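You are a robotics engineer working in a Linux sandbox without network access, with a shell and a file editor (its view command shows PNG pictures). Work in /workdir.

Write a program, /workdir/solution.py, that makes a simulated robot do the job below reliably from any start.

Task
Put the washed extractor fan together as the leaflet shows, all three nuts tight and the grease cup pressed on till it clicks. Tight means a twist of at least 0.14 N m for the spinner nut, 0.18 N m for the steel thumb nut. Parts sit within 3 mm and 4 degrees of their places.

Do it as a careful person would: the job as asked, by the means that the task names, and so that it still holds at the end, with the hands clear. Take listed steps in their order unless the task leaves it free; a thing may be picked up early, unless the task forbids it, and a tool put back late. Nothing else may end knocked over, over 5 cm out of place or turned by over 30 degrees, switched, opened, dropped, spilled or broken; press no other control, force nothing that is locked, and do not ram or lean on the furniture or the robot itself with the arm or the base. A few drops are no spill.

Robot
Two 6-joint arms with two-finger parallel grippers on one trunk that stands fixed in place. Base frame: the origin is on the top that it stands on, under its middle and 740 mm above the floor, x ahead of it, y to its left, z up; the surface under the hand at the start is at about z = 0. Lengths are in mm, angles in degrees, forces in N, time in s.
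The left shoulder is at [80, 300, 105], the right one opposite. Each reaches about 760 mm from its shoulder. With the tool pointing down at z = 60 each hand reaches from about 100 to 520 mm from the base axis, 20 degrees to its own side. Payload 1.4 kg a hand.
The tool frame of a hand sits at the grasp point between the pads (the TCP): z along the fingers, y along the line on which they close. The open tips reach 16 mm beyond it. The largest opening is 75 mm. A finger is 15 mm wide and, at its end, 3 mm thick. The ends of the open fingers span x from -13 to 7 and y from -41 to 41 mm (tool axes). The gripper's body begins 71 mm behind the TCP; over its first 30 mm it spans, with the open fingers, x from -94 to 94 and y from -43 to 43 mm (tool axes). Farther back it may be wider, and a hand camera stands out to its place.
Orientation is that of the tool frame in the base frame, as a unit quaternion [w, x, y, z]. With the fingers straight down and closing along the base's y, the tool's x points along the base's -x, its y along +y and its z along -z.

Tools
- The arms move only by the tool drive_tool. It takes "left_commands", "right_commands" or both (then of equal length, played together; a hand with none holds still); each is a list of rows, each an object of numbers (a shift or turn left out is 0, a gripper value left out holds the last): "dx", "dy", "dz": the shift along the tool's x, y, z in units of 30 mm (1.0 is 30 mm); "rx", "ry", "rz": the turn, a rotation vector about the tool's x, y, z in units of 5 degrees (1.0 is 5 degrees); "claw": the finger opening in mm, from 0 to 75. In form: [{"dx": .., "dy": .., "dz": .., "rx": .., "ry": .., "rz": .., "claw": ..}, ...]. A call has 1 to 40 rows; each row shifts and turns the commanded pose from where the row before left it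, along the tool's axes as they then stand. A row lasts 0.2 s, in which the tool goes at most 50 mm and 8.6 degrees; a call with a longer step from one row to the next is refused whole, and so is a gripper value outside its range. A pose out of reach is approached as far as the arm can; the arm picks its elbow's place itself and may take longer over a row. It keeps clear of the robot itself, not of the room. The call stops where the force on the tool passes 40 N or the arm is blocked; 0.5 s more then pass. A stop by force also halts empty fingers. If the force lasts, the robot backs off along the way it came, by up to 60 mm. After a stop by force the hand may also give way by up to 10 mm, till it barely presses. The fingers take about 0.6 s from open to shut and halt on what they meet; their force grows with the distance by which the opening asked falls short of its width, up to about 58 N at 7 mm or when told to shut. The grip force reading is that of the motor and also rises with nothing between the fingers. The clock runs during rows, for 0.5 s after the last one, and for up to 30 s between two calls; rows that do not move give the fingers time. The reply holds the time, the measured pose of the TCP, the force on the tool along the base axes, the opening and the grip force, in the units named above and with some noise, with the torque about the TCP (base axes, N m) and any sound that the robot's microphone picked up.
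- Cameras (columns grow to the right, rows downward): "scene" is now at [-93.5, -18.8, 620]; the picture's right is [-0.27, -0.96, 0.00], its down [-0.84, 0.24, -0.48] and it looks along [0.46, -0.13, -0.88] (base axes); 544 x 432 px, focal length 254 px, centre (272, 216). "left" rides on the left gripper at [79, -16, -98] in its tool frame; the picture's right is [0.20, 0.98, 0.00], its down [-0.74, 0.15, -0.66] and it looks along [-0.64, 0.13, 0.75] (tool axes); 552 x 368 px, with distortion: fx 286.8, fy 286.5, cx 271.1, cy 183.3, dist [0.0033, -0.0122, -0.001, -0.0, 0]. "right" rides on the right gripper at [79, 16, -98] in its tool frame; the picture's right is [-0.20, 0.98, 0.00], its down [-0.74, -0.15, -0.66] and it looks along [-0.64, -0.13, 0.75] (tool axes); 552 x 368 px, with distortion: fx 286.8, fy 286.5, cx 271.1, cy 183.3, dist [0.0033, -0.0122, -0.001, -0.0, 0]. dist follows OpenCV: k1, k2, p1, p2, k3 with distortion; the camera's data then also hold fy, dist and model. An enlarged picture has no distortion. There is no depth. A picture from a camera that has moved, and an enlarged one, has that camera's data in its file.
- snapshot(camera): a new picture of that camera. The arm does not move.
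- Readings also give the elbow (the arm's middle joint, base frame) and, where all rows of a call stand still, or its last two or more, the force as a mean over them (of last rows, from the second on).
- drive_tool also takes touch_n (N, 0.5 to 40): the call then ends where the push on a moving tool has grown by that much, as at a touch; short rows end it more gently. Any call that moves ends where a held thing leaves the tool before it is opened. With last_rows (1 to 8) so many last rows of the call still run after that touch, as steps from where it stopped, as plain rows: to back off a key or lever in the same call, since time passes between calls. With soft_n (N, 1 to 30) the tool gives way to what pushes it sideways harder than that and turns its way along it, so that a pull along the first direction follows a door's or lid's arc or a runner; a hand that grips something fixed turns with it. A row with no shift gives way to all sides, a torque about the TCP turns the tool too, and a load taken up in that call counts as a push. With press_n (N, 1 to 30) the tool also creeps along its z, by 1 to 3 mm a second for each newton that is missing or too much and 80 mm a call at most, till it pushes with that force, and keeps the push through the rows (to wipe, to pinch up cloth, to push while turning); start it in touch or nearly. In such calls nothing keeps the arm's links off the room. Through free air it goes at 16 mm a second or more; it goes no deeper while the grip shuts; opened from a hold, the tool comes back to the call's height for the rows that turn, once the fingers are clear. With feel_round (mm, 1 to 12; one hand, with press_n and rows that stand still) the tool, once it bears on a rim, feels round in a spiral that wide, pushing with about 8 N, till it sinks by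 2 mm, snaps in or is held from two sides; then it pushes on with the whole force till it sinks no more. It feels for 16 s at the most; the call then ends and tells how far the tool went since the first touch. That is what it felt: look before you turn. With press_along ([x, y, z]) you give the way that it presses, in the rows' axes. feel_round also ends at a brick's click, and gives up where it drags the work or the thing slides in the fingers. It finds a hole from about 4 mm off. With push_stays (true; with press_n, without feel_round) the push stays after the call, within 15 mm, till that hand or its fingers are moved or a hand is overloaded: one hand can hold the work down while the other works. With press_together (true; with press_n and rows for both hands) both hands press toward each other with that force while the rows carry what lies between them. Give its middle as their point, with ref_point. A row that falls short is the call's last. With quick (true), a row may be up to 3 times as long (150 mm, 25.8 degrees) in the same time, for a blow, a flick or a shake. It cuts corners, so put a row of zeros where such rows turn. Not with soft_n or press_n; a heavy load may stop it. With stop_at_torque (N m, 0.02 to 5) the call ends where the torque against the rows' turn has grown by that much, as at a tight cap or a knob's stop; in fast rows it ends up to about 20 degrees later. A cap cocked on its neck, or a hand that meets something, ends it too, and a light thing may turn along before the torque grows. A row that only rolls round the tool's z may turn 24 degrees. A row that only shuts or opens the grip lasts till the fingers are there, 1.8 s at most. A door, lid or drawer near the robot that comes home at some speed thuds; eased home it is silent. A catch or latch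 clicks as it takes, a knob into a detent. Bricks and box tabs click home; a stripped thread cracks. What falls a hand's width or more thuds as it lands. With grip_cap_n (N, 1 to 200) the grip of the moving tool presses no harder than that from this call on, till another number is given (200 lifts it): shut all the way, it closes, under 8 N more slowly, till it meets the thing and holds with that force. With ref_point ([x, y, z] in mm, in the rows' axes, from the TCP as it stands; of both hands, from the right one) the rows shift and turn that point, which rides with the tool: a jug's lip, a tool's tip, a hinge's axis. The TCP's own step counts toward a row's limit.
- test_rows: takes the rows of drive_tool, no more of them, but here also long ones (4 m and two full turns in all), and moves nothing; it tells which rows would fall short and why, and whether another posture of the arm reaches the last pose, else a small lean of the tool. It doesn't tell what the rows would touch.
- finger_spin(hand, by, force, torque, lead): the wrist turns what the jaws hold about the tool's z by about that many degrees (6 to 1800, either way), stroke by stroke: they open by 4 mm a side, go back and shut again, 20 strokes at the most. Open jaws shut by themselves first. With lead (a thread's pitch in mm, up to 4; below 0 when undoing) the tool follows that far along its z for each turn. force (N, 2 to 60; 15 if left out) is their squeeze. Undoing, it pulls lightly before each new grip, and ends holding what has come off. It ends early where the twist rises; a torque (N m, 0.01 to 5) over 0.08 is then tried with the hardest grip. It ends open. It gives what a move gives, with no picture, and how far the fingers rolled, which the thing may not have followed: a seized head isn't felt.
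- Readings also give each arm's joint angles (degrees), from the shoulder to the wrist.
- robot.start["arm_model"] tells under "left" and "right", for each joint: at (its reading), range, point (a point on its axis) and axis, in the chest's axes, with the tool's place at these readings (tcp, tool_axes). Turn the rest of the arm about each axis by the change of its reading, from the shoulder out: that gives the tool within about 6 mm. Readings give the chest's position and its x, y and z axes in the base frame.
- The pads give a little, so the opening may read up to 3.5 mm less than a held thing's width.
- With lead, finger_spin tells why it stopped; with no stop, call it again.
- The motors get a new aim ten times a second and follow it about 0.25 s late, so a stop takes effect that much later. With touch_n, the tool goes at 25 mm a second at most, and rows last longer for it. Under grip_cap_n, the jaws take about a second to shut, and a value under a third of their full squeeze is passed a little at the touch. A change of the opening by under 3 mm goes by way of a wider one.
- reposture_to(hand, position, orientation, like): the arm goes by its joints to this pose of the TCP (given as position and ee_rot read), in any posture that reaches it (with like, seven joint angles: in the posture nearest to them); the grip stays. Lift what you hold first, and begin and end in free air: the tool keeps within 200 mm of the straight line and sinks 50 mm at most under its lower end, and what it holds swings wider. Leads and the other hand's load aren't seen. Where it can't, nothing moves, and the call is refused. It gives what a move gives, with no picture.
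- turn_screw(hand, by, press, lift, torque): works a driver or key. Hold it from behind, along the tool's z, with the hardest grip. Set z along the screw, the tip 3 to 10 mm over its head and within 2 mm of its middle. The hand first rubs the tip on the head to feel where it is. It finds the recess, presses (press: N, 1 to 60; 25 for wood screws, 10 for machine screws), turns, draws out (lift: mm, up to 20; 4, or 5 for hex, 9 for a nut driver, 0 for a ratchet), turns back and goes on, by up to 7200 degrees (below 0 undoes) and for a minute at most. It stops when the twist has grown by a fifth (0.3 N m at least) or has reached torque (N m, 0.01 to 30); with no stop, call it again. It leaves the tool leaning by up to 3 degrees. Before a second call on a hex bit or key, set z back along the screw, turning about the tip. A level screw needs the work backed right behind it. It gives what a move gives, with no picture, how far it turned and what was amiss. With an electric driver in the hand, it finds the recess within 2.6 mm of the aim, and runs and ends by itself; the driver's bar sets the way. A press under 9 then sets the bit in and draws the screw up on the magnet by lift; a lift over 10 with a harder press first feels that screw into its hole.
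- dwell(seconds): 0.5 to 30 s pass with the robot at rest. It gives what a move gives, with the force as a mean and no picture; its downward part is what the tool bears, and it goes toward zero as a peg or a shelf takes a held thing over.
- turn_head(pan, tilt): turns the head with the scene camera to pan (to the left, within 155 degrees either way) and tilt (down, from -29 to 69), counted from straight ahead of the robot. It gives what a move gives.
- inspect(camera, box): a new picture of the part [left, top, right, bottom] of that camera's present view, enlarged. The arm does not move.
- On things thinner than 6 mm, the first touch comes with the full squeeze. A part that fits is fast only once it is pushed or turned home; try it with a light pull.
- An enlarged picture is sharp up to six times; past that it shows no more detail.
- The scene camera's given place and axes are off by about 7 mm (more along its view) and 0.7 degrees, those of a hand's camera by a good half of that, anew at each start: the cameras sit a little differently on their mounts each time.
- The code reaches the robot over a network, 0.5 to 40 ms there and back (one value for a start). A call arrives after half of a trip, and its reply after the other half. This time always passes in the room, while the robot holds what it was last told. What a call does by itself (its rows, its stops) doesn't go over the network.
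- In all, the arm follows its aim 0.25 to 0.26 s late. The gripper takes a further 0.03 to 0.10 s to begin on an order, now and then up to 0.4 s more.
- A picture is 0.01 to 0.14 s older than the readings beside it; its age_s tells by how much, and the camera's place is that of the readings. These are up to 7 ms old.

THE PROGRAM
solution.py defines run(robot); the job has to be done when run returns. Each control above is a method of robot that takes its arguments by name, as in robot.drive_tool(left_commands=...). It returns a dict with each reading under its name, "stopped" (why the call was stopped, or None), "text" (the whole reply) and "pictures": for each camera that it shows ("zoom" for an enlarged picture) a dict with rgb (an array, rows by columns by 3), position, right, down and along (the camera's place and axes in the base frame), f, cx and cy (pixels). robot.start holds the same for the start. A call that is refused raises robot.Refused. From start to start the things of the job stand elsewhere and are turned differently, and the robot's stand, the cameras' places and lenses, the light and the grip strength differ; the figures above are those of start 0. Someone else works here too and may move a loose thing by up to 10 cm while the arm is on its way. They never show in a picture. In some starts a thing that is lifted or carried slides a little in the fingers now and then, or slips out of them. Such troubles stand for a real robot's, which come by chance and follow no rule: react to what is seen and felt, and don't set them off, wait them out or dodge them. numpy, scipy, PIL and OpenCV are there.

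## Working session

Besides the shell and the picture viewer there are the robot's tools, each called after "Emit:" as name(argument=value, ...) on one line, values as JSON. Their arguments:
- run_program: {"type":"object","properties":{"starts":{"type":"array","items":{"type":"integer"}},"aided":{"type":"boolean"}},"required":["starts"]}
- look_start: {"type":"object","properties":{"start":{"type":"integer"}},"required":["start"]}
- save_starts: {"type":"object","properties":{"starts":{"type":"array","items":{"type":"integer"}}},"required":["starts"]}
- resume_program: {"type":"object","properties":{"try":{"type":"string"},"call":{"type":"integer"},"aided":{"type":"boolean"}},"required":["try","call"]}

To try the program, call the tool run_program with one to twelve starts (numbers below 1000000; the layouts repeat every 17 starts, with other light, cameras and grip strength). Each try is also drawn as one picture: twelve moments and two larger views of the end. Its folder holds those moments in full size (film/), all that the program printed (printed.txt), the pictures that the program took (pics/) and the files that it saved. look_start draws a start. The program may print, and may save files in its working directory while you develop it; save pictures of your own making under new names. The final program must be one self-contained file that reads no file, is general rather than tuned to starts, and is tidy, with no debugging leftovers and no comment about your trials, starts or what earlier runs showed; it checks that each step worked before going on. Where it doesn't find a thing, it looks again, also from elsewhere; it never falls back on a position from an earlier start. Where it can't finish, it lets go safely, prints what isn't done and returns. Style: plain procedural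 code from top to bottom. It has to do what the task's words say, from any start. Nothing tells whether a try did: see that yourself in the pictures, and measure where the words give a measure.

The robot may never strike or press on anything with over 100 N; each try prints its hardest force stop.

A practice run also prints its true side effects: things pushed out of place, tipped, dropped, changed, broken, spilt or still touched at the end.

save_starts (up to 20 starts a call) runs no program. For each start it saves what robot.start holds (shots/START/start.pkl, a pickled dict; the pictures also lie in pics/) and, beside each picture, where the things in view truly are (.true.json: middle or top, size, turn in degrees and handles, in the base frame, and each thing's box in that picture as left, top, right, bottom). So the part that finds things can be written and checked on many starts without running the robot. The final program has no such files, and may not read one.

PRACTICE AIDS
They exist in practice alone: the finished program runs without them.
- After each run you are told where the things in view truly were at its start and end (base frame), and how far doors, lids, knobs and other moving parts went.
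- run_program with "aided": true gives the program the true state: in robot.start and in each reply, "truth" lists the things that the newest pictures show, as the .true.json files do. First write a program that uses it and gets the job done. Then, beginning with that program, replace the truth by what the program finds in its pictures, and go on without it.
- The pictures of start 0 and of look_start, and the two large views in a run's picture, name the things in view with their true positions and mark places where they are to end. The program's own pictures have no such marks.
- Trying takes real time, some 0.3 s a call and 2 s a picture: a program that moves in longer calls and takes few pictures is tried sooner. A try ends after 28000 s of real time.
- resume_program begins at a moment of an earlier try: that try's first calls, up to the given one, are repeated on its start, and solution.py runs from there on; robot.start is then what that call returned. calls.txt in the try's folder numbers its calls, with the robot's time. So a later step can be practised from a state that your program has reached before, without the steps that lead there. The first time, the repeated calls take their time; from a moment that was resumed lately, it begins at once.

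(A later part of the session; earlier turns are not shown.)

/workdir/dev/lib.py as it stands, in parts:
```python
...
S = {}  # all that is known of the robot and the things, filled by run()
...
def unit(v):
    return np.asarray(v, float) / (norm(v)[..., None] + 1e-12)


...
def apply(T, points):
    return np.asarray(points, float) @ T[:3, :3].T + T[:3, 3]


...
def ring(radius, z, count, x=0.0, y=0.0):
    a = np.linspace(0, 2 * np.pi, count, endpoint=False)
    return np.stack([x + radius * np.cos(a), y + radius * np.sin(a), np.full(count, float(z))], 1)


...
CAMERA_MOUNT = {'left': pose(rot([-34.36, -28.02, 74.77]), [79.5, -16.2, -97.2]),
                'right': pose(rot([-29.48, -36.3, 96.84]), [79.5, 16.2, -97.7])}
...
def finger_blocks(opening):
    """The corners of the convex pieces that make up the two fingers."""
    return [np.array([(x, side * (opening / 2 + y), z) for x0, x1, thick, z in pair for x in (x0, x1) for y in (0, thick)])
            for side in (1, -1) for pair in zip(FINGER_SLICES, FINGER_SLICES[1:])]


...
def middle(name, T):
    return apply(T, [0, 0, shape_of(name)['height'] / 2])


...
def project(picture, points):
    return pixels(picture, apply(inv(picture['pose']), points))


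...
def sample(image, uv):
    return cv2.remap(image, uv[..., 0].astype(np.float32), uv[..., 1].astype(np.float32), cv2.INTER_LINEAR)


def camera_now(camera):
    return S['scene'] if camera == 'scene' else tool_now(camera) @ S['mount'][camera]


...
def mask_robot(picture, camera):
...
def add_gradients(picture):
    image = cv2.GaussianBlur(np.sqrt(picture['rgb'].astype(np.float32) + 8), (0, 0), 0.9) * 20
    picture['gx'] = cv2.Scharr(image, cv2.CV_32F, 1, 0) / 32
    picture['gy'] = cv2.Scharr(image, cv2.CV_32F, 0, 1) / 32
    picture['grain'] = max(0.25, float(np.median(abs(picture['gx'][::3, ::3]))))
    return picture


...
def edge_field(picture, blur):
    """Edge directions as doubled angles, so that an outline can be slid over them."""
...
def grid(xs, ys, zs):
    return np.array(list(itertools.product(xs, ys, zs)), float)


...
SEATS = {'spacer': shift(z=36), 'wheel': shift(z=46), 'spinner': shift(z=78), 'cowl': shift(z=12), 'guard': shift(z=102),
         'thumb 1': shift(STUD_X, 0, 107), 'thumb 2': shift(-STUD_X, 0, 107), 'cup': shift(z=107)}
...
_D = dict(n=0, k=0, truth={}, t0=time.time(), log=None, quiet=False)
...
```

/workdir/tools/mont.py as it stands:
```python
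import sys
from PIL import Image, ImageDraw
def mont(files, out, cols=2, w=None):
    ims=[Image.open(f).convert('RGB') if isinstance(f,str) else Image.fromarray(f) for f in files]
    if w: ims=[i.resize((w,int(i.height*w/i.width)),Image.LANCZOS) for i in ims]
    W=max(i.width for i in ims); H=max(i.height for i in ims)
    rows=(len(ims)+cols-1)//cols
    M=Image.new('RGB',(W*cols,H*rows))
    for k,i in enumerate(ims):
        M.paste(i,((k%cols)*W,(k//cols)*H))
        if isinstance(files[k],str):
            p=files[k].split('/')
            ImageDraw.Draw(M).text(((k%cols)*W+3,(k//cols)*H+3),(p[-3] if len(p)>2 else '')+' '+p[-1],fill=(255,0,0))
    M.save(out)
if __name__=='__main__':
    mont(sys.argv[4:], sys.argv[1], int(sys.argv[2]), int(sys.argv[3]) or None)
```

Emit:
run_program(starts=[4,2,3,5,6,13], aided=true)

```text
start 4: the program ran to its end; ended at 176 s after 176 calls; force stops 0; side effects: none; picture: runs/016_start4/film.png
truly, at the start (base frame, mm): fan motor plate middle [348.0, 58.0, 68.0], turned -90.0 degrees; shaft spacer middle [141.0, 12.0, 5.0], turned -167.0 degrees; fan wheel middle [226.0, 293.0, 24.0], turned 69.0 degrees; fan cowl middle [474.0, 492.0, 50.0], turned 143.0 degrees; wire guard middle [489.0, -267.0, 18.0], turned 172.0 degrees; spinner nut middle [158.0, -200.0, 10.0], turned 18.0 degrees; steel thumb nut middle [193.0, -33.0, 16.0], turned 163.0 degrees; steel thumb nut middle [219.0, -103.0, 16.0], turned -13.0 degrees; grease cup middle [457.0, 232.0, 24.0], turned -95.0 degrees; blue prep board middle [348.0, 58.0, 4.0], turned -90.0 degrees; fan leaflet middle [627.0, 59.0, 133.0], turned -90.0 degrees
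truly, at the end (base frame, mm): fan motor plate middle [348.0, 58.0, 68.0], turned -90.0 degrees; shaft spacer middle [141.0, 12.0, 5.0], turned -167.0 degrees; fan wheel middle [226.0, 293.0, 24.0], turned 69.0 degrees; fan cowl middle [474.0, 492.0, 50.0], turned 143.0 degrees; wire guard middle [489.0, -267.0, 18.0], turned 172.0 degrees; spinner nut middle [158.0, -200.0, 10.0], turned 18.0 degrees; steel thumb nut middle [193.0, -33.0, 16.0], turned 163.0 degrees; steel thumb nut middle [219.0, -103.0, 16.0], turned -13.0 degrees; grease cup middle [457.0, 232.0, 24.0], turned -95.0 degrees; fan leaflet middle [627.0, 59.0, 133.0], turned -90.0 degrees; blue prep board middle [348.0, 58.0, 4.0], turned -90.0 degrees

start 2: the program ran to its end; ended at 183 s after 176 calls; force stops 0; side effects: none; picture: runs/016_start2/film.png
truly, at the start (base frame, mm): fan motor plate middle [404.0, 163.0, 68.0], turned -85.0 degrees; shaft spacer middle [122.0, 81.0, 5.0], turned 44.0 degrees; fan wheel middle [184.0, 443.0, 24.0], turned -108.0 degrees; fan cowl middle [429.0, 615.0, 53.0], turned 16.0 degrees; wire guard middle [441.0, -166.0, 18.0], turned -122.0 degrees; spinner nut middle [198.0, 138.0, 18.0], turned 155.0 degrees; steel thumb nut middle [211.0, -217.0, 16.0], turned 11.0 degrees; steel thumb nut middle [209.0, -63.0, 16.0], turned 135.0 degrees; grease cup middle [442.0, 366.0, 24.0], turned 165.0 degrees; blue prep board middle [338.0, 212.0, 4.0], turned -90.0 degrees; orange t-shirt middle [284.0, -642.0, 10.0], its own corners (two of the hem, then the upper outer ends) [[492.0, -809.0, 2.0], [489.0, -501.0, 14.0], [261.0, -527.0, 12.0], [259.0, -774.0, 4.0]], the middle of its top edge [83.0, -627.0, 13.0], 63% lying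 open
truly, at the end (base frame, mm): fan motor plate middle [404.0, 163.0, 68.0], turned -85.0 degrees; shaft spacer middle [122.0, 81.0, 5.0], turned 44.0 degrees; fan wheel middle [184.0, 443.0, 24.0], turned -108.0 degrees; fan cowl middle [429.0, 615.0, 53.0], turned 16.0 degrees; wire guard middle [441.0, -166.0, 18.0], turned -122.0 degrees; spinner nut middle [198.0, 138.0, 18.0], turned 155.0 degrees; steel thumb nut middle [211.0, -217.0, 16.0], turned 11.0 degrees; steel thumb nut middle [209.0, -63.0, 16.0], turned 135.0 degrees; grease cup middle [442.0, 366.0, 24.0], turned 165.0 degrees; fan leaflet middle [623.0, 212.0, 133.0], turned -90.0 degrees; blue prep board middle [338.0, 212.0, 4.0], turned -90.0 degrees

start 3: the program ran to its end; ended at 178 s after 176 calls; force stops 0; side effects: none; picture: runs/016_start3/film.png
truly, at the start (base frame, mm): fan motor plate middle [225.0, 101.0, 66.0], turned 167.0 degrees; shaft spacer middle [390.0, 174.0, 13.0], turned -90.0 degrees; fan wheel middle [226.0, 335.0, 24.0], turned 81.0 degrees; fan cowl middle [325.0, 524.0, 53.0], turned -167.0 degrees; wire guard middle [445.0, -262.0, 18.0], turned -59.0 degrees; spinner nut middle [200.0, -133.0, 18.0], turned 29.0 degrees; steel thumb nut middle [416.0, 60.0, 16.0], turned 43.0 degrees; steel thumb nut middle [124.0, -160.0, 8.0], turned 88.0 degrees; grease cup middle [496.0, 370.0, 24.0], turned -80.0 degrees; blue prep board middle [338.0, 112.0, 4.0], turned -90.0 degrees; fan leaflet middle [623.0, 112.0, 133.0], turned -90.0 degrees
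truly, at the end (base frame, mm): fan motor plate middle [225.0, 101.0, 66.0], turned 167.0 degrees; shaft spacer middle [390.0, 174.0, 13.0], turned -90.0 degrees; fan wheel middle [226.0, 335.0, 24.0], turned 81.0 degrees; fan cowl middle [325.0, 524.0, 53.0], turned -167.0 degrees; wire guard middle [445.0, -262.0, 18.0], turned -59.0 degrees; spinner nut middle [200.0, -133.0, 18.0], turned 29.0 degrees; steel thumb nut middle [416.0, 60.0, 16.0], turned 43.0 degrees; steel thumb nut middle [124.0, -160.0, 8.0], turned 88.0 degrees; grease cup middle [496.0, 370.0, 24.0], turned -80.0 degrees; blue prep board middle [338.0, 112.0, 4.0], turned -90.0 degrees; fan leaflet middle [623.0, 112.0, 133.0], turned -90.0 degrees

start 5: the program ran to its end; ended at 179 s after 176 calls; force stops 0; side effects: none; picture: runs/016_start5/film.png
truly, at the start (base frame, mm): fan motor plate middle [302.0, 271.0, 68.0], turned 92.0 degrees; shaft spacer middle [168.0, 225.0, 13.0], turned -55.0 degrees; fan wheel middle [174.0, 512.0, 24.0], turned 54.0 degrees; fan cowl middle [458.0, 616.0, 53.0], turned 119.0 degrees; wire guard middle [419.0, -95.0, 18.0], turned 90.0 degrees; spinner nut middle [439.0, 225.0, 18.0], turned 17.0 degrees; steel thumb nut middle [288.0, -157.0, 16.0], turned -94.0 degrees; steel thumb nut middle [173.0, 96.0, 16.0], turned -120.0 degrees; grease cup middle [332.0, 444.0, 24.0], turned -161.0 degrees; blue prep board middle [322.0, 255.0, 4.0], turned -87.0 degrees; fan leaflet middle [623.0, 227.0, 133.0], turned -88.0 degrees; orange t-shirt middle [284.0, -642.0, 10.0], its own corners (two of the hem, then the upper outer ends) [[492.0, -809.0, 2.0], [489.0, -501.0, 14.0], [261.0, -527.0, 12.0], [259.0, -774.0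, 4.0]], the middle of its top edge [83.0, -627.0, 13.0], 63% lying open
truly, at the end (base frame, mm): fan motor plate middle [302.0, 271.0, 68.0], turned 92.0 degrees; shaft spacer middle [168.0, 225.0, 13.0], turned -55.0 degrees; fan wheel middle [174.0, 512.0, 24.0], turned 54.0 degrees; fan cowl middle [458.0, 616.0, 53.0], turned 119.0 degrees; wire guard middle [419.0, -95.0, 18.0], turned 90.0 degrees; spinner nut middle [439.0, 225.0, 18.0], turned 17.0 degrees; steel thumb nut middle [288.0, -157.0, 16.0], turned -94.0 degrees; steel thumb nut middle [173.0, 96.0, 16.0], turned -120.0 degrees; grease cup middle [332.0, 444.0, 24.0], turned -161.0 degrees; fan leaflet middle [623.0, 227.0, 133.0], turned -88.0 degrees; blue prep board middle [322.0, 255.0, 4.0], turned -87.0 degrees

start 6: the program ran to its end; ended at 176 s after 176 calls; force stops 0; side effects: none; picture: runs/016_start6/film.png
truly, at the start (base frame, mm): fan motor plate middle [338.0, -188.0, 68.0], turned -90.0 degrees; shaft spacer middle [483.0, -275.0, 13.0], turned 25.0 degrees; fan wheel middle [360.0, 30.0, 24.0], turned -21.0 degrees; fan cowl middle [466.0, 248.0, 50.0], turned -141.0 degrees; wire guard middle [389.0, -540.0, 18.0], turned 104.0 degrees; spinner nut middle [194.0, -334.0, 18.0], turned 174.0 degrees; steel thumb nut middle [291.0, -374.0, 16.0], turned -60.0 degrees; steel thumb nut middle [66.0, -473.0, 8.0], turned 12.0 degrees; grease cup middle [182.0, -125.0, 24.0], turned -53.0 degrees; blue prep board middle [338.0, -188.0, 4.0], turned -90.0 degrees; fan leaflet middle [628.0, -170.0, 133.0], turned -92.0 degrees
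truly, at the end (base frame, mm): fan motor plate middle [338.0, -188.0, 68.0], turned -90.0 degrees; shaft spacer middle [483.0, -275.0, 13.0], turned 25.0 degrees; fan wheel middle [360.0, 30.0, 24.0], turned -21.0 degrees; fan cowl middle [466.0, 248.0, 50.0], turned -141.0 degrees; wire guard middle [389.0, -540.0, 18.0], turned 104.0 degrees; spinner nut middle [194.0, -334.0, 18.0], turned 174.0 degrees; steel thumb nut middle [291.0, -374.0, 16.0], turned -60.0 degrees; steel thumb nut middle [66.0, -473.0, 8.0], turned 12.0 degrees; grease cup middle [182.0, -125.0, 24.0], turned -53.0 degrees; fan leaflet middle [628.0, -170.0, 133.0], turned -92.0 degrees; blue prep board middle [338.0, -188.0, 4.0], turned -90.0 degrees

start 13: the program ran to its end; ended at 174 s after 176 calls; force stops 0; side effects: none; picture: runs/016_start13/film.png
truly, at the start (base frame, mm): fan motor plate middle [344.0, -179.0, 68.0], turned -90.0 degrees; shaft spacer middle [175.0, -329.0, 10.0], turned 173.0 degrees; fan wheel middle [273.0, 39.0, 24.0], turned -90.0 degrees; fan cowl middle [440.0, 261.0, 51.0], turned -103.0 degrees; wire guard middle [402.0, -479.0, 18.0], turned -90.0 degrees; spinner nut middle [182.0, -602.0, 18.0], turned -73.0 degrees; steel thumb nut middle [126.0, -453.0, 8.0], turned -7.0 degrees; grease cup middle [194.0, -71.0, 24.0], turned -79.0 degrees; blue prep board middle [344.0, -179.0, 4.0], turned -90.0 degrees; fan leaflet middle [629.0, -132.0, 133.0], turned -90.0 degrees
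truly, at the end (base frame, mm): fan motor plate middle [344.0, -179.0, 68.0], turned -90.0 degrees; shaft spacer middle [175.0, -329.0, 10.0], turned 173.0 degrees; fan wheel middle [273.0, 39.0, 24.0], turned -90.0 degrees; fan cowl middle [440.0, 261.0, 51.0], turned -103.0 degrees; wire guard middle [402.0, -479.0, 18.0], turned -90.0 degrees; spinner nut middle [182.0, -602.0, 18.0], turned -73.0 degrees; steel thumb nut middle [126.0, -453.0, 8.0], turned -7.0 degrees; grease cup middle [194.0, -71.0, 24.0], turned -79.0 degrees; fan leaflet middle [629.0, -132.0, 133.0], turned -90.0 degrees; blue prep board middle [344.0, -179.0, 4.0], turned -90.0 degrees
```

```bash
cd /workdir/dev
grep -h 'level\|SAVE' ../runs/016*/log.txt | cut -c1-200
cat > t14.py <<'E'
from lib import *
for s in (4,2,3,5,6,13):
    hand,rec,pics,err=pickle.load(open('../runs/016_start%d/fr.pkl'%s,'rb'))
    print('start',s,hand)
    for i in (0,2,4):
        big=[r for r in rec if r[0]==(i,'big')]
        lag=np.array([r[2]-r[3] for r in big])
        up=(lag[0]+lag[3])/2; dn=(lag[1]+lag[2])/2
        print('  ',i,'half',(up-dn)/2,'bias',(up+dn)/2)
hand,rec,pics,err=pickle.load(open('../runs/016_start4/fr.pkl','rb'))
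r3=[r for r in rec if r[0][0]==3]
q=r3[1][2]
for r in r3: print(r[0][1][:3],'%.1f'%(r[2]-q)[0],r[3]-q)
E
python3 t14.py
```

```text
[19 12s] level [ -3.32   0.05   8.33  -0.09  -0.75  -0.14  -4.54 -11.01  -0.     0.    -0.    -0.46   9.7   -4.59   0.98   0.04  -0.19  -0.67] ((0.91 0.90) (0.93 1.00) (0.92 0.91))
[56 46s] SAVE calibrated real 52
[19 13s] level [ 0.7   2.57 -9.   -0.39  0.47 -0.36 11.55  2.3  -0.    0.    0.    0.25 -0.99 12.63  0.16  0.14  0.1  -0.19] ((0.74 0.72) (0.89 1.00) (0.91 1.00))
[56 50s] SAVE calibrated real 52
[19 12s] level [  0.18  -3.43 -11.27   0.32   0.33  -0.1   -3.65   0.87  -0.     0.    -0.     0.34   2.25   0.23   0.79  -0.44   1.94  -0.03] ((0.84 0.73) (0.94 1.00) (0.93 1.00))
[56 48s] SAVE calibrated real 56
[19 12s] level [ 0.41 -1.52 -4.8   0.68 -0.22  0.24 -1.53  1.26 -0.   -0.    0.    0.26 -1.31 -1.3   0.55  0.24  0.07  0.37] ((0.95 0.81) (0.92 1.00) (0.92 1.00))
[56 47s] SAVE calibrated real 54
[19 13s] level [-0.49  0.91  1.21 -0.08 -1.06  0.42  1.2  -0.82 -0.   -0.   -0.   -0.48 -2.36 -2.22  0.65 -0.06 -0.26 -0.47] ((0.91 0.83) (0.86 1.00) (0.89 0.98))
[56 48s] SAVE calibrated real 54
[19 12s] level [ -1.41  -0.26 -11.15  -0.15   0.43  -0.25   5.    -5.4   -0.     0.    -0.     0.45   3.43   6.14   0.75  -0.03  -0.31   0.17] ((0.89 0.83) (0.89 1.00) (0.91 1.00))
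[56 47s] SAVE calibrated real 49
start 4 left
   0 half [0.29 0.34 0.65 0.34 0.32 0.35] bias [-0.17 -0.08 -0.11  0.07  0.07  0.25]
   2 half [0.23 0.62 0.42 0.5  0.45 0.35] bias [-0.2  -0.15 -0.1   0.06  0.05  0.23]
   4 half [0.28 0.93 0.19 0.54 0.3  0.25] bias [-0.25 -0.23  0.06 -0.04  0.23  0.17]
start 2 left
   0 half [0.14 0.53 0.5  0.31 0.49 0.53] bias [-0.13  0.03 -0.28  0.18 -0.1   0.13]
   2 half [0.27 0.58 0.41 0.41 0.33 0.35] bias [-0.22 -0.2   0.04  0.07  0.03  0.08]
   4 half [0.25 0.71 0.46 0.43 0.38 0.27] bias [-0.19 -0.22 -0.06 -0.07  0.1   0.1 ]
start 3 left
   0 half [0.16 0.37 0.43 0.38 0.43 0.42] bias [-0.29 -0.13  0.01 -0.01  0.12  0.23]
   2 half [0.15 0.55 0.37 0.32 0.51 0.3 ] bias [-0.22 -0.19  0.12  0.11  0.1   0.13]
   4 half [0.22 0.81 0.35 0.48 0.43 0.35] bias [-0.29 -0.31  0.24  0.08  0.3   0.17]
start 5 left
   0 half [0.33 0.41 0.42 0.49 0.31 0.3 ] bias [ 0.03 -0.18  0.08 -0.09 -0.1   0.05]
   2 half [0.36 0.61 0.42 0.38 0.29 0.2 ] bias [-0.1  -0.19  0.02 -0.1  -0.01  0.08]
   4 half [0.31 0.89 0.25 0.45 0.23 0.42] bias [-0.09 -0.2   0.14 -0.21  0.06  0.1 ]
start 6 right
   0 half [0.35 0.33 0.54 0.33 0.37 0.18] bias [-0.06 -0.07 -0.09 -0.01  0.01 -0.02]
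   2 half [0.3  0.68 0.4  0.39 0.24 0.25] bias [-0.11 -0.27  0.12 -0.02  0.01  0.03]
   4 half [0.38 0.82 0.53 0.42 0.27 0.3 ] bias [-0.16 -0.29  0.07 -0.06  0.3   0.08]
start 13 right
   0 half [0.29 0.52 0.44 0.5  0.32 0.28] bias [ 0.08 -0.17  0.19 -0.03 -0.17 -0.08]
   2 half [0.2  0.76 0.31 0.59 0.37 0.35] bias [-0.05 -0.29  0.18 -0.04 -0.03  0.08]
   4 half [0.27 0.79 0.5  0.53 0.32 0.28] bias [-0.2  -0.32  0.36 -0.16  0.3   0.1 ]
big 2.0 [2.03 1.13 2.02 1.13 1.41 1.5 ]
big 0.0 [ 0.45  1.06 -0.08  0.58  0.11  0.3 ]
big -2.0 [-1.61 -0.71 -1.98 -1.34 -1.91 -1.8 ]
big 0.0 [ 0.02 -0.59 -0.35 -0.61 -0.7  -0.5 ]
sma 0.1 [-0.01 -0.37 -0.17 -0.25 -0.21 -0.4 ]
sma 0.2 [ 0.08 -0.32 -0.09 -0.14 -0.21 -0.3 ]
sma 0.3 [ 0.31 -0.22 -0.07 -0.03 -0.1  -0.2 ]
sma 0.4 [ 0.39 -0.18  0.31 -0.07 -0.01  0.  ]
sma 0.5 [ 0.44 -0.08  0.71  0.13  0.11  0.2 ]
sma 0.0 [ 0.19 -0.09  0.17  0.1  -0.01  0.1 ]
sma -0.3 [ 0.1  -0.12 -0.87  0.18 -0.   -0.2 ]
sma -0.5 [-0.03 -0.1  -0.85 -0.21 -0.18 -0.5 ]
sma -0.7 [-0.21 -0.08 -0.89 -0.47 -0.51 -0.5 ]
sma -0.8 [-0.37 -0.09 -0.89 -0.46 -0.49 -0.7 ]
sma -0.9 [-0.51 -0.06 -1.16 -0.74 -0.61 -0.8 ]
sma -1.0 [-0.51 -0.13 -1.07 -0.82 -1.01 -1.  ]
sma -1.1 [-0.58 -0.17 -1.16 -0.84 -1.1  -1.2 ]
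sma -1.2 [-0.69 -0.15 -1.16 -0.85 -1.1  -1.2 ]
jum 0.5 [ 0.18 -0.18  0.32 -0.36  0.29  0.1 ]
jum 1.2 [1.07 0.63 0.72 0.74 0.59 0.6 ]
jum -0.5 [-0.14  0.48  0.32 -0.53 -0.12 -0.2 ]
jum -1.2 [-0.79 -0.03 -1.35 -0.79 -0.9  -0.9 ]
```

```bash
cd /workdir/dev; cat > t15.py <<'E'
from lib import *
im=np.full((900,1500,3),255,np.uint8)
cols=[(255,0,0),(0,150,0),(0,0,255),(200,120,0),(150,0,150)]
for row,s in enumerate((4,5,13)):
    hand,rec,pics,err=pickle.load(open('../runs/016_start%d/fr.pkl'%s,'rb'))
    for j in range(5):
        ox,oy=j*300+150,row*300+150
        cv2.line(im,(ox-140,oy+140),(ox+140,oy-140),(180,180,180)); cv2.line(im,(ox-140,oy),(ox+140,oy),(180,180,180)); cv2.line(im,(ox,oy-140),(ox,oy+140),(180,180,180))
        for i in range(5):
            r3=[r for r in rec if r[0][0]==i]; q=r3[1][2]
            pts=np.array([((r[2]-q)[j]*65+ox,oy-(r[3]-q)[j]*65) for r in r3[3:18]]).astype(np.int32)
            cv2.polylines(im,[pts],False,cols[i],1,cv2.LINE_AA)
            for p in pts: cv2.circle(im,tuple(int(v) for v in p),2,cols[i],-1)
cv2.imwrite('/tmp/a.png',im)
E
python3 t15.py
```

```text
(no output)
```

View /tmp/a.png

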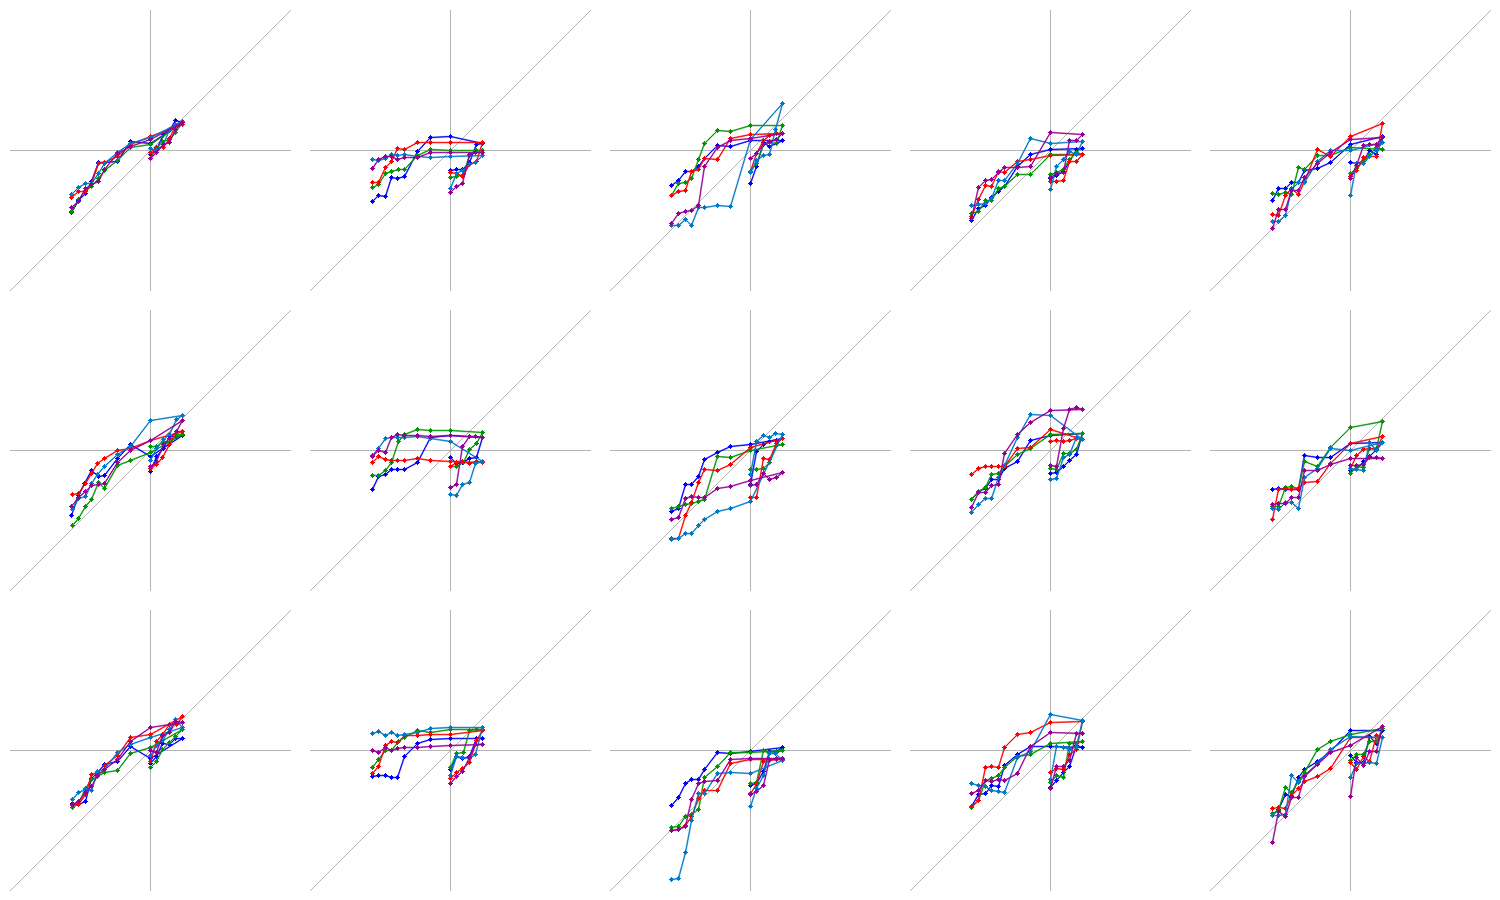

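```bash
cd /workdir/dev; cat > t16.py <<'E'
import sys; sys.path.insert(0,'../tools')
from lib import *
from mont import mont
ims=[]
def blocks(hand,w):
    C=CAMERA_MOUNT[hand]
    b=finger_blocks(w)
    b.append(grid((-84,-4),(-48,48),(-71,-100)))
    b.append(np.vstack([ring(32,z,12,-44) for z in (-100,-200)]))
    b.append(apply(C,grid((-13,13),(-13,13),(-3,-28))))
    b.append(np.vstack([grid((-4,4),(-4,4),(-4,4))+p for p in (apply(C,[0,0,-15]),[-20,0,-140])]))
    return b
for s,ks in ((4,(0,1,2)),(6,(1,2,3))):
    hand,rec,pics,err=pickle.load(open('../runs/016_start%d/fr.pkl'%s,'rb'))
    for k in ks:
        p,T,w,q=pics[k]; im=np.clip(p['rgb'].astype(float)**0.7*5.5,0,255).astype(np.uint8)
        for b in blocks(hand,w):
            cv2.polylines(im,[cv2.convexHull(project(p,apply(T,b)).astype(np.int32))],True,(255,0,0),1)
        ims.append(im)
mont(ims,'/tmp/a.png',3,544)
E
python3 t16.py
```

```text
(no output)
```

View /tmp/a.png

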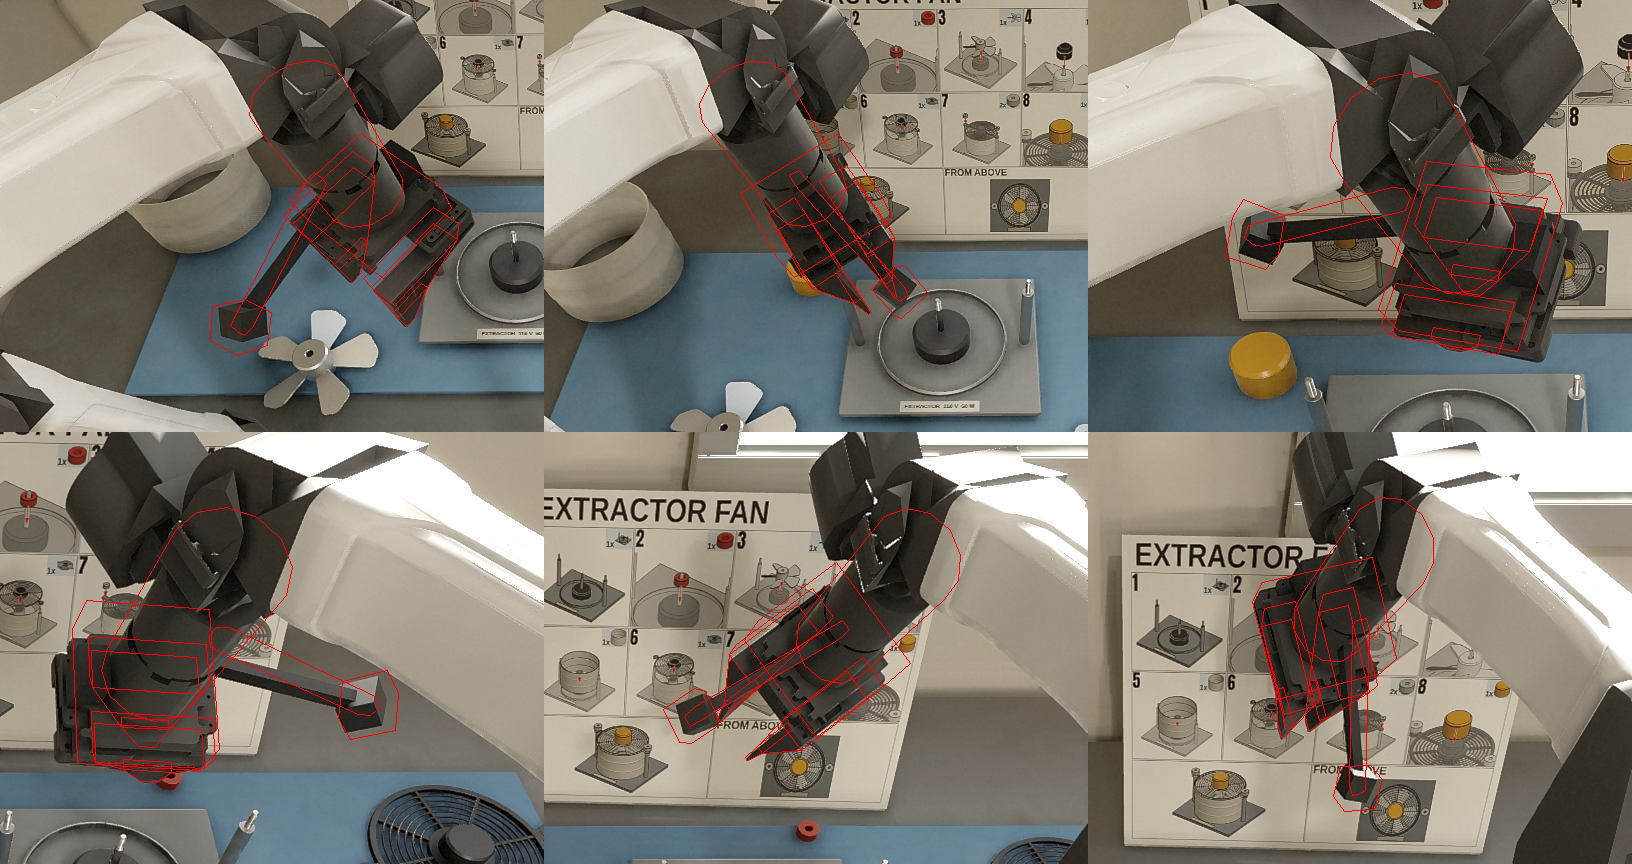

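```bash
cd /workdir; d=runs/015_start4/dbg; ls $d | tr '\n' ' ' | cut -c1-1500; python3 tools/mont.py /tmp/a.png 3 552 $d/0138* $d/0149* runs/015_start1/dbg/*holdcowl* $d/0062* $d/0518* $d/0497* $d/0470* $d/0515* $d/0059*; grep 'cowl' runs/015_start1/log.txt | cut -c1-200
```

```text
0019_1_level.jpg 0056_2_mount.jpg 0059_3_surveycowl.jpg 0062_4_sightcowl.jpg 0064_5_sightcowl.jpg 0068_6_holdcowl.jpg 0073_7_measurecowl.jpg 0079_8_measurecowl.jpg 0096_9_measurecowl.jpg 0099_10_surveyguard.jpg 0136_11_mount.jpg 0138_12_sightguard.jpg 0140_13_sightguard.jpg 0149_14_holdguard.jpg 0151_15_holdguard.jpg 0159_16_surveyguard.jpg 0162_17_sightguard.jpg 0164_18_sightguard.jpg 0170_19_holdguard.jpg 0175_20_measureguard.jpg 0184_21_measureguard.jpg 0199_22_measureguard.jpg 0202_23_surveythumb1.jpg 0205_24_sightthumb1.jpg 0207_25_sightthumb1.jpg 0219_26_holdthumb1.jpg 0224_27_measurethumb1.jpg 0229_28_measurethumb1.jpg 0242_29_measurethumb1.jpg 0252_30_measurethumb1.jpg 0266_31_measurethumb1.jpg 0286_32_measurethumb1.jpg 0464_33_measurethumb1.jpg 0467_34_surveycup.jpg 0470_35_sightcup.jpg 0472_36_sightcup.jpg 0484_37_holdcup.jpg 0486_38_holdcup.jpg 0494_39_surveycup.jpg 0497_40_sightcup.jpg 0499_41_sightcup.jpg 0504_42_holdcup.jpg 0506_43_holdcup.jpg 0515_44_surveycup.jpg 0518_45_sightcup.jpg 0520_46_sightcup.jpg 0527_47_holdcup.jpg 0529_48_holdcup.jpg 0537_49_surveycup.jpg 0540_50_sightcup.jpg 0542_51_sightcup.jpg 0547_52_holdcup.jpg 0549_53_holdcup.jpg 0557_54_surveycup.jpg 0560_55_sightcup.jpg 0562_56_sightcup.jpg 0570_57_holdcup.jpg 0572_58_holdcup.jpg 
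[59 55s] survey cowl 0.97 1.00 P[468.78 486.01  13.69] z[0.006, -0.002, 1.0] h-0.0 (((478.00 481.00 53.00) 1.00 0))
[59 55s] plan cowl 3.19 P[425.3  552.8   99.06] z[0.218, 0.132, -0.967] h-150.1
[62 60s] sight cowl P[471.2  490.65  15.65] z[0.004, -0.017, 1.0] h-0.0 0.90 0.51 (((478.00 481.00 53.00) 1.00 0))
[64 61s] sight cowl P[471.97 489.91  15.9 ] z[0.001, -0.021, 1.0] h-0.0 0.93 0.50 (((478.00 481.00 53.00) 1.00 0))
[66 64s] grasp cowl [ 0.05  0.36 -0.23] (1.50 0.70 0.90) [32.93 35.65 63.69 65.02  1.61 -2.5 ]
[69 66s] hold cowl [ 0.08  0.4  -0.99 -2.07 -1.75  0.67] ((0.36 0.45)) 0.00 (((476.00 482.00 53.00) 3.00 0))
```

View /tmp/a.png

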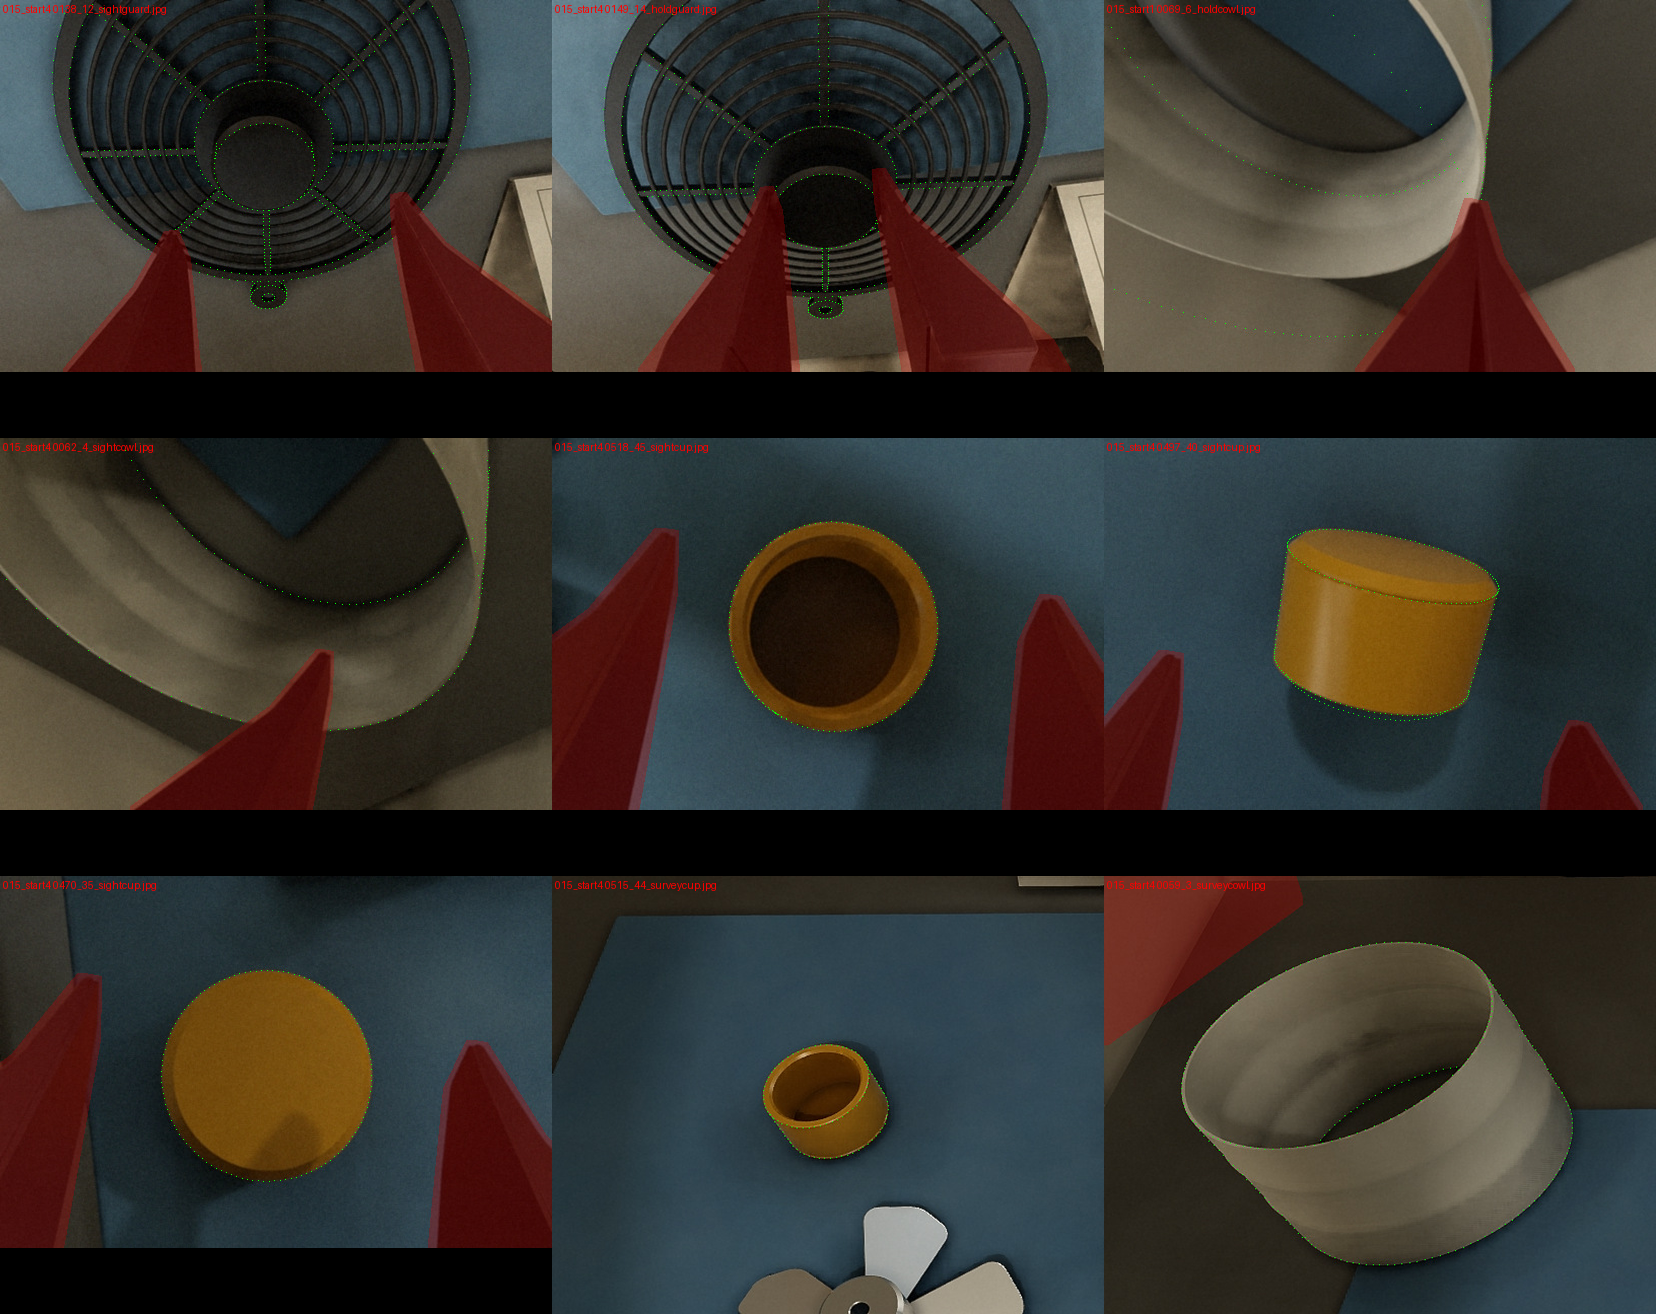

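```bash
cd /workdir/dev; df -h /workdir | tail -1; du -sh ../runs/015_start4; tail -5 ../runs/015_start1/log.txt | cut -c1-200; tail -6 ../runs/015_start1/calls.txt; ls ../runs/015_start4/pics | sed -n '60,90p' | tr '\n' ' '; grep -n 'inspect\|snapshot' ../runs/015_start4/calls.txt | awk '{print NR": "$1}' | sed -n '38,48p' | tr '\n' ' '; tail -12 ../runs/015_start8/log.txt | cut -c1-160; grep -h 'hold cowl' ../runs/015*/log.txt
```

```text
/dev/vda        252G  2.4G   79G   3% /
73M	../runs/015_start4
[59 55s] plan cowl 3.19 P[425.3  552.8   99.06] z[0.218, 0.132, -0.967] h-150.1
[62 60s] sight cowl P[471.2  490.65  15.65] z[0.004, -0.017, 1.0] h-0.0 0.90 0.51 (((478.00 481.00 53.00) 1.00 0))
[64 61s] sight cowl P[471.97 489.91  15.9 ] z[0.001, -0.021, 1.0] h-0.0 0.93 0.50 (((478.00 481.00 53.00) 1.00 0))
[66 64s] grasp cowl [ 0.05  0.36 -0.23] (1.50 0.70 0.90) [32.93 35.65 63.69 65.02  1.61 -2.5 ]
[69 66s] hold cowl [ 0.08  0.4  -0.99 -2.07 -1.75  0.67] ((0.36 0.45)) 0.00 (((476.00 482.00 53.00) 3.00 0))
64 61.3 s inspect
65 62.8 s drive_tool
66 63.5 s drive_tool
67 64.6 s drive_tool
68 66.0 s drive_tool
69 66.0 s inspect
053_zoom.png 056_zoom.json 056_zoom.png 060_zoom.json 060_zoom.png 063_zoom.json 063_zoom.png 066_scene.json 066_scene.png 067_zoom.json 067_zoom.png 071_zoom.json 071_zoom.png 073_zoom.json 073_zoom.png 078_zoom.json 078_zoom.png 082_zoom.json 082_zoom.png 083_zoom.json 083_zoom.png 084_zoom.json 084_zoom.png 089_zoom.json 089_zoom.png 090_zoom.json 090_zoom.png 091_zoom.json 091_zoom.png 108_zoom.json 108_zoom.png 38: 73:73 39: 77:77 40: 78:78 41: 79:79 42: 94:94 43: 95:95 44: 96:96 45: 98:98 46: 99:99 47: 103:103 48: 104:104 [229 252s]    at P[ 0.64 -0.91  7.6 ] z[0.005, -0.013, 1.0] h0.0 F [-0.1 -0.1 -0.4] M [ 0.02  0.   -0.01] w 44.00 T (((149.00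 92.00 128.00) 64.00 0) ((174.00 -1
[233 262s] stroke 0 7.02 0.66 False [ 0.22 -0.35  7.96] (-0.40 -0.80 -0.20) 0.04 25.20
[240 275s] stroke 1 6.44 0.35 False [-0.52 -0.22  7.3 ] (-0.40 -0.60 0.90) 0.04 25.20
[245 286s] stroke 2 5.85 0.33 False [-0.08 -0.42  7.49] (-1.70 -0.40 3.30) 0.04 25.20
[250 298s] stroke 3 5.27 0.11 False [ 1.92 -0.67  7.69] (-1.60 -2.40 2.10) 0.00 24.40
[255 309s] stroke 4 4.69 0.28 False [ 1.2  -0.74  7.29] (-0.70 -2.50 3.00) 0.02 24.40
[263 322s] stroke 5 4.10 0.64 False [-1.2  -0.45  6.38] (-1.20 -0.20 1.00) 0.04 24.90
[268 334s] stroke 6 3.52 0.33 False [ 1.23 -0.64  6.94] (-1.40 -2.40 2.30) 0.04 25.20
[275 347s] stroke 7 2.94 0.32 False [-1.53 -0.31  6.53] (-0.10 -1.60 1.70) 0.05 25.20
[282 360s] stroke 8 2.35 0.33 False [ 0.13 -0.59  7.66] (-2.30 -1.70 2.70) 0.02 24.40
[289 373s] stroke 9 1.77 0.77 False [-8.67  0.01  7.36] (1.80 -1.00 -2.90) 0.05 24.90
[297 385s]    ! drive_tool stopped in row 9 (left hand): the held thing left the tool; the commanded pose is now the measured one (stopped in row 9 (left hand):
[69 66s] hold cowl [ 0.08  0.4  -0.99 -2.07 -1.75  0.67] ((0.36 0.45)) 0.00 (((476.00 482.00 53.00) 3.00 0))
[68 64s] hold cowl [ 0.16  0.17  0.36  0.78  0.18 -0.  ] ((0.81 0.43)) 3.00 (((474.00 493.00 76.00) 144.00 3))
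[71 66s] hold cowl [-0.16 -0.06  0.1   0.43  0.25 -0.47] ((0.85 0.43)) 2.30 (((442.00 507.00 76.00) -90.00 5))
[69 66s] hold cowl [ 0.11 -0.17  0.06  0.43 -0.16  0.29] ((0.90 0.47)) 3.10 (((468.00 465.00 77.00) 23.00 0))
```

```bash
cd /workdir/dev; cat > devtools.py <<'E'
import sys, glob, json, re; sys.path.insert(0,'../tools')
from lib import *
import lib
from mont import mont
lib._D['quiet']=True
def state(run,n):
    s,_=pickle.load(open('../runs/%s/state/%d.pkl'%(run,n),'rb')); S.clear(); S.update(s)
def zoom_of(run,call,camera):
    calls=[int(l.split()[0]) for l in open('../runs/%s/calls.txt'%run) if 'inspect' in l]
    files=sorted(glob.glob('../runs/%s/pics/*_zoom.png'%run),key=lambda f:int(re.findall(r'(\d+)_zoom',f)[0]))
    f=files[calls.index(call)-len(calls)]; j=json.load(open(f[:-3]+'json'))
    p=dict(rgb=cv2.imread(f)[...,::-1].copy(),f=j['f'],cx=j['cx'],cy=j['cy'],pose=camera_now(camera),camera=camera)
    p['mask']=mask_robot(p,camera); return add_gradients(p)
def profile(views,rs,zs):
    H=np.zeros((len(zs),len(rs)))
    for p,T in views:
        A,B=edge_field(p,0.6)
        for i,z in enumerate(zs):
            c=ring(1,0,240); P=c[None]*np.array(rs)[:,None,None]+[0,0,z]
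            uv=project(p,apply(T,P)); t=unit(project(p,apply(T,P+0.1*c[:,[1,0,2]]*[-1,1,0]))-uv); a,b=t[...,1],-t[...,0]
            H[i]+=(sample(A,uv)*(a*a-b*b)+sample(B,uv)*2*a*b).mean(1)
    return H/len(views)
def heat(H,rs,zs,k=4):
    im=cv2.applyColorMap(np.clip(H/H.max()*255,0,255).astype(np.uint8)[::-1],cv2.COLORMAP_INFERNO)[...,::-1]
    im=cv2.resize(im,None,fx=k,fy=k,interpolation=cv2.INTER_NEAREST).copy()
    for i,r in enumerate(rs):
        if abs(r/2-round(r/2))<1e-3: cv2.putText(im,'|%d'%round(r),(i*k,im.shape[0]-4),0,0.35,(0,255,0))
    for i,z in enumerate(zs[::-1]):
        if abs(z/2-round(z/2))<1e-3: cv2.putText(im,'_%d'%round(z),(0,i*k+2),0,0.35,(0,255,0))
    return im
E
cat > t17.py <<'E'
from devtools import *
views=[]
for run in ('015_start4','015_start7','015_start8'):
    n=int([l for l in open('../runs/%s/log.txt'%run) if 'SAVE done cowl' in l][0][1:].split()[0])
    state(run,n)
    T=S['at']['plate']@SEATS['cowl']; T[:2,3]=middle('cowl',S['at']['cowl'])[:2]
    views+=[(zoom_of(run,n-2,'left'),T),(zoom_of(run,n,'scene'),T)]
rs=np.arange(74,88,0.125); zs=np.arange(84,96,0.125)
ims=[heat(profile(views[k::2],rs,zs),rs,zs) for k in (0,1)]
zs=np.arange(-4,8,0.125)
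ims+=[heat(profile(views[1::2],rs,zs),rs,zs)]
ims+=[views[k][0]['rgb'] for k in (2,3,4)]
mont(ims,'/tmp/a.png',3,500)
E
python3 t17.py
```

```text
(no output)
```

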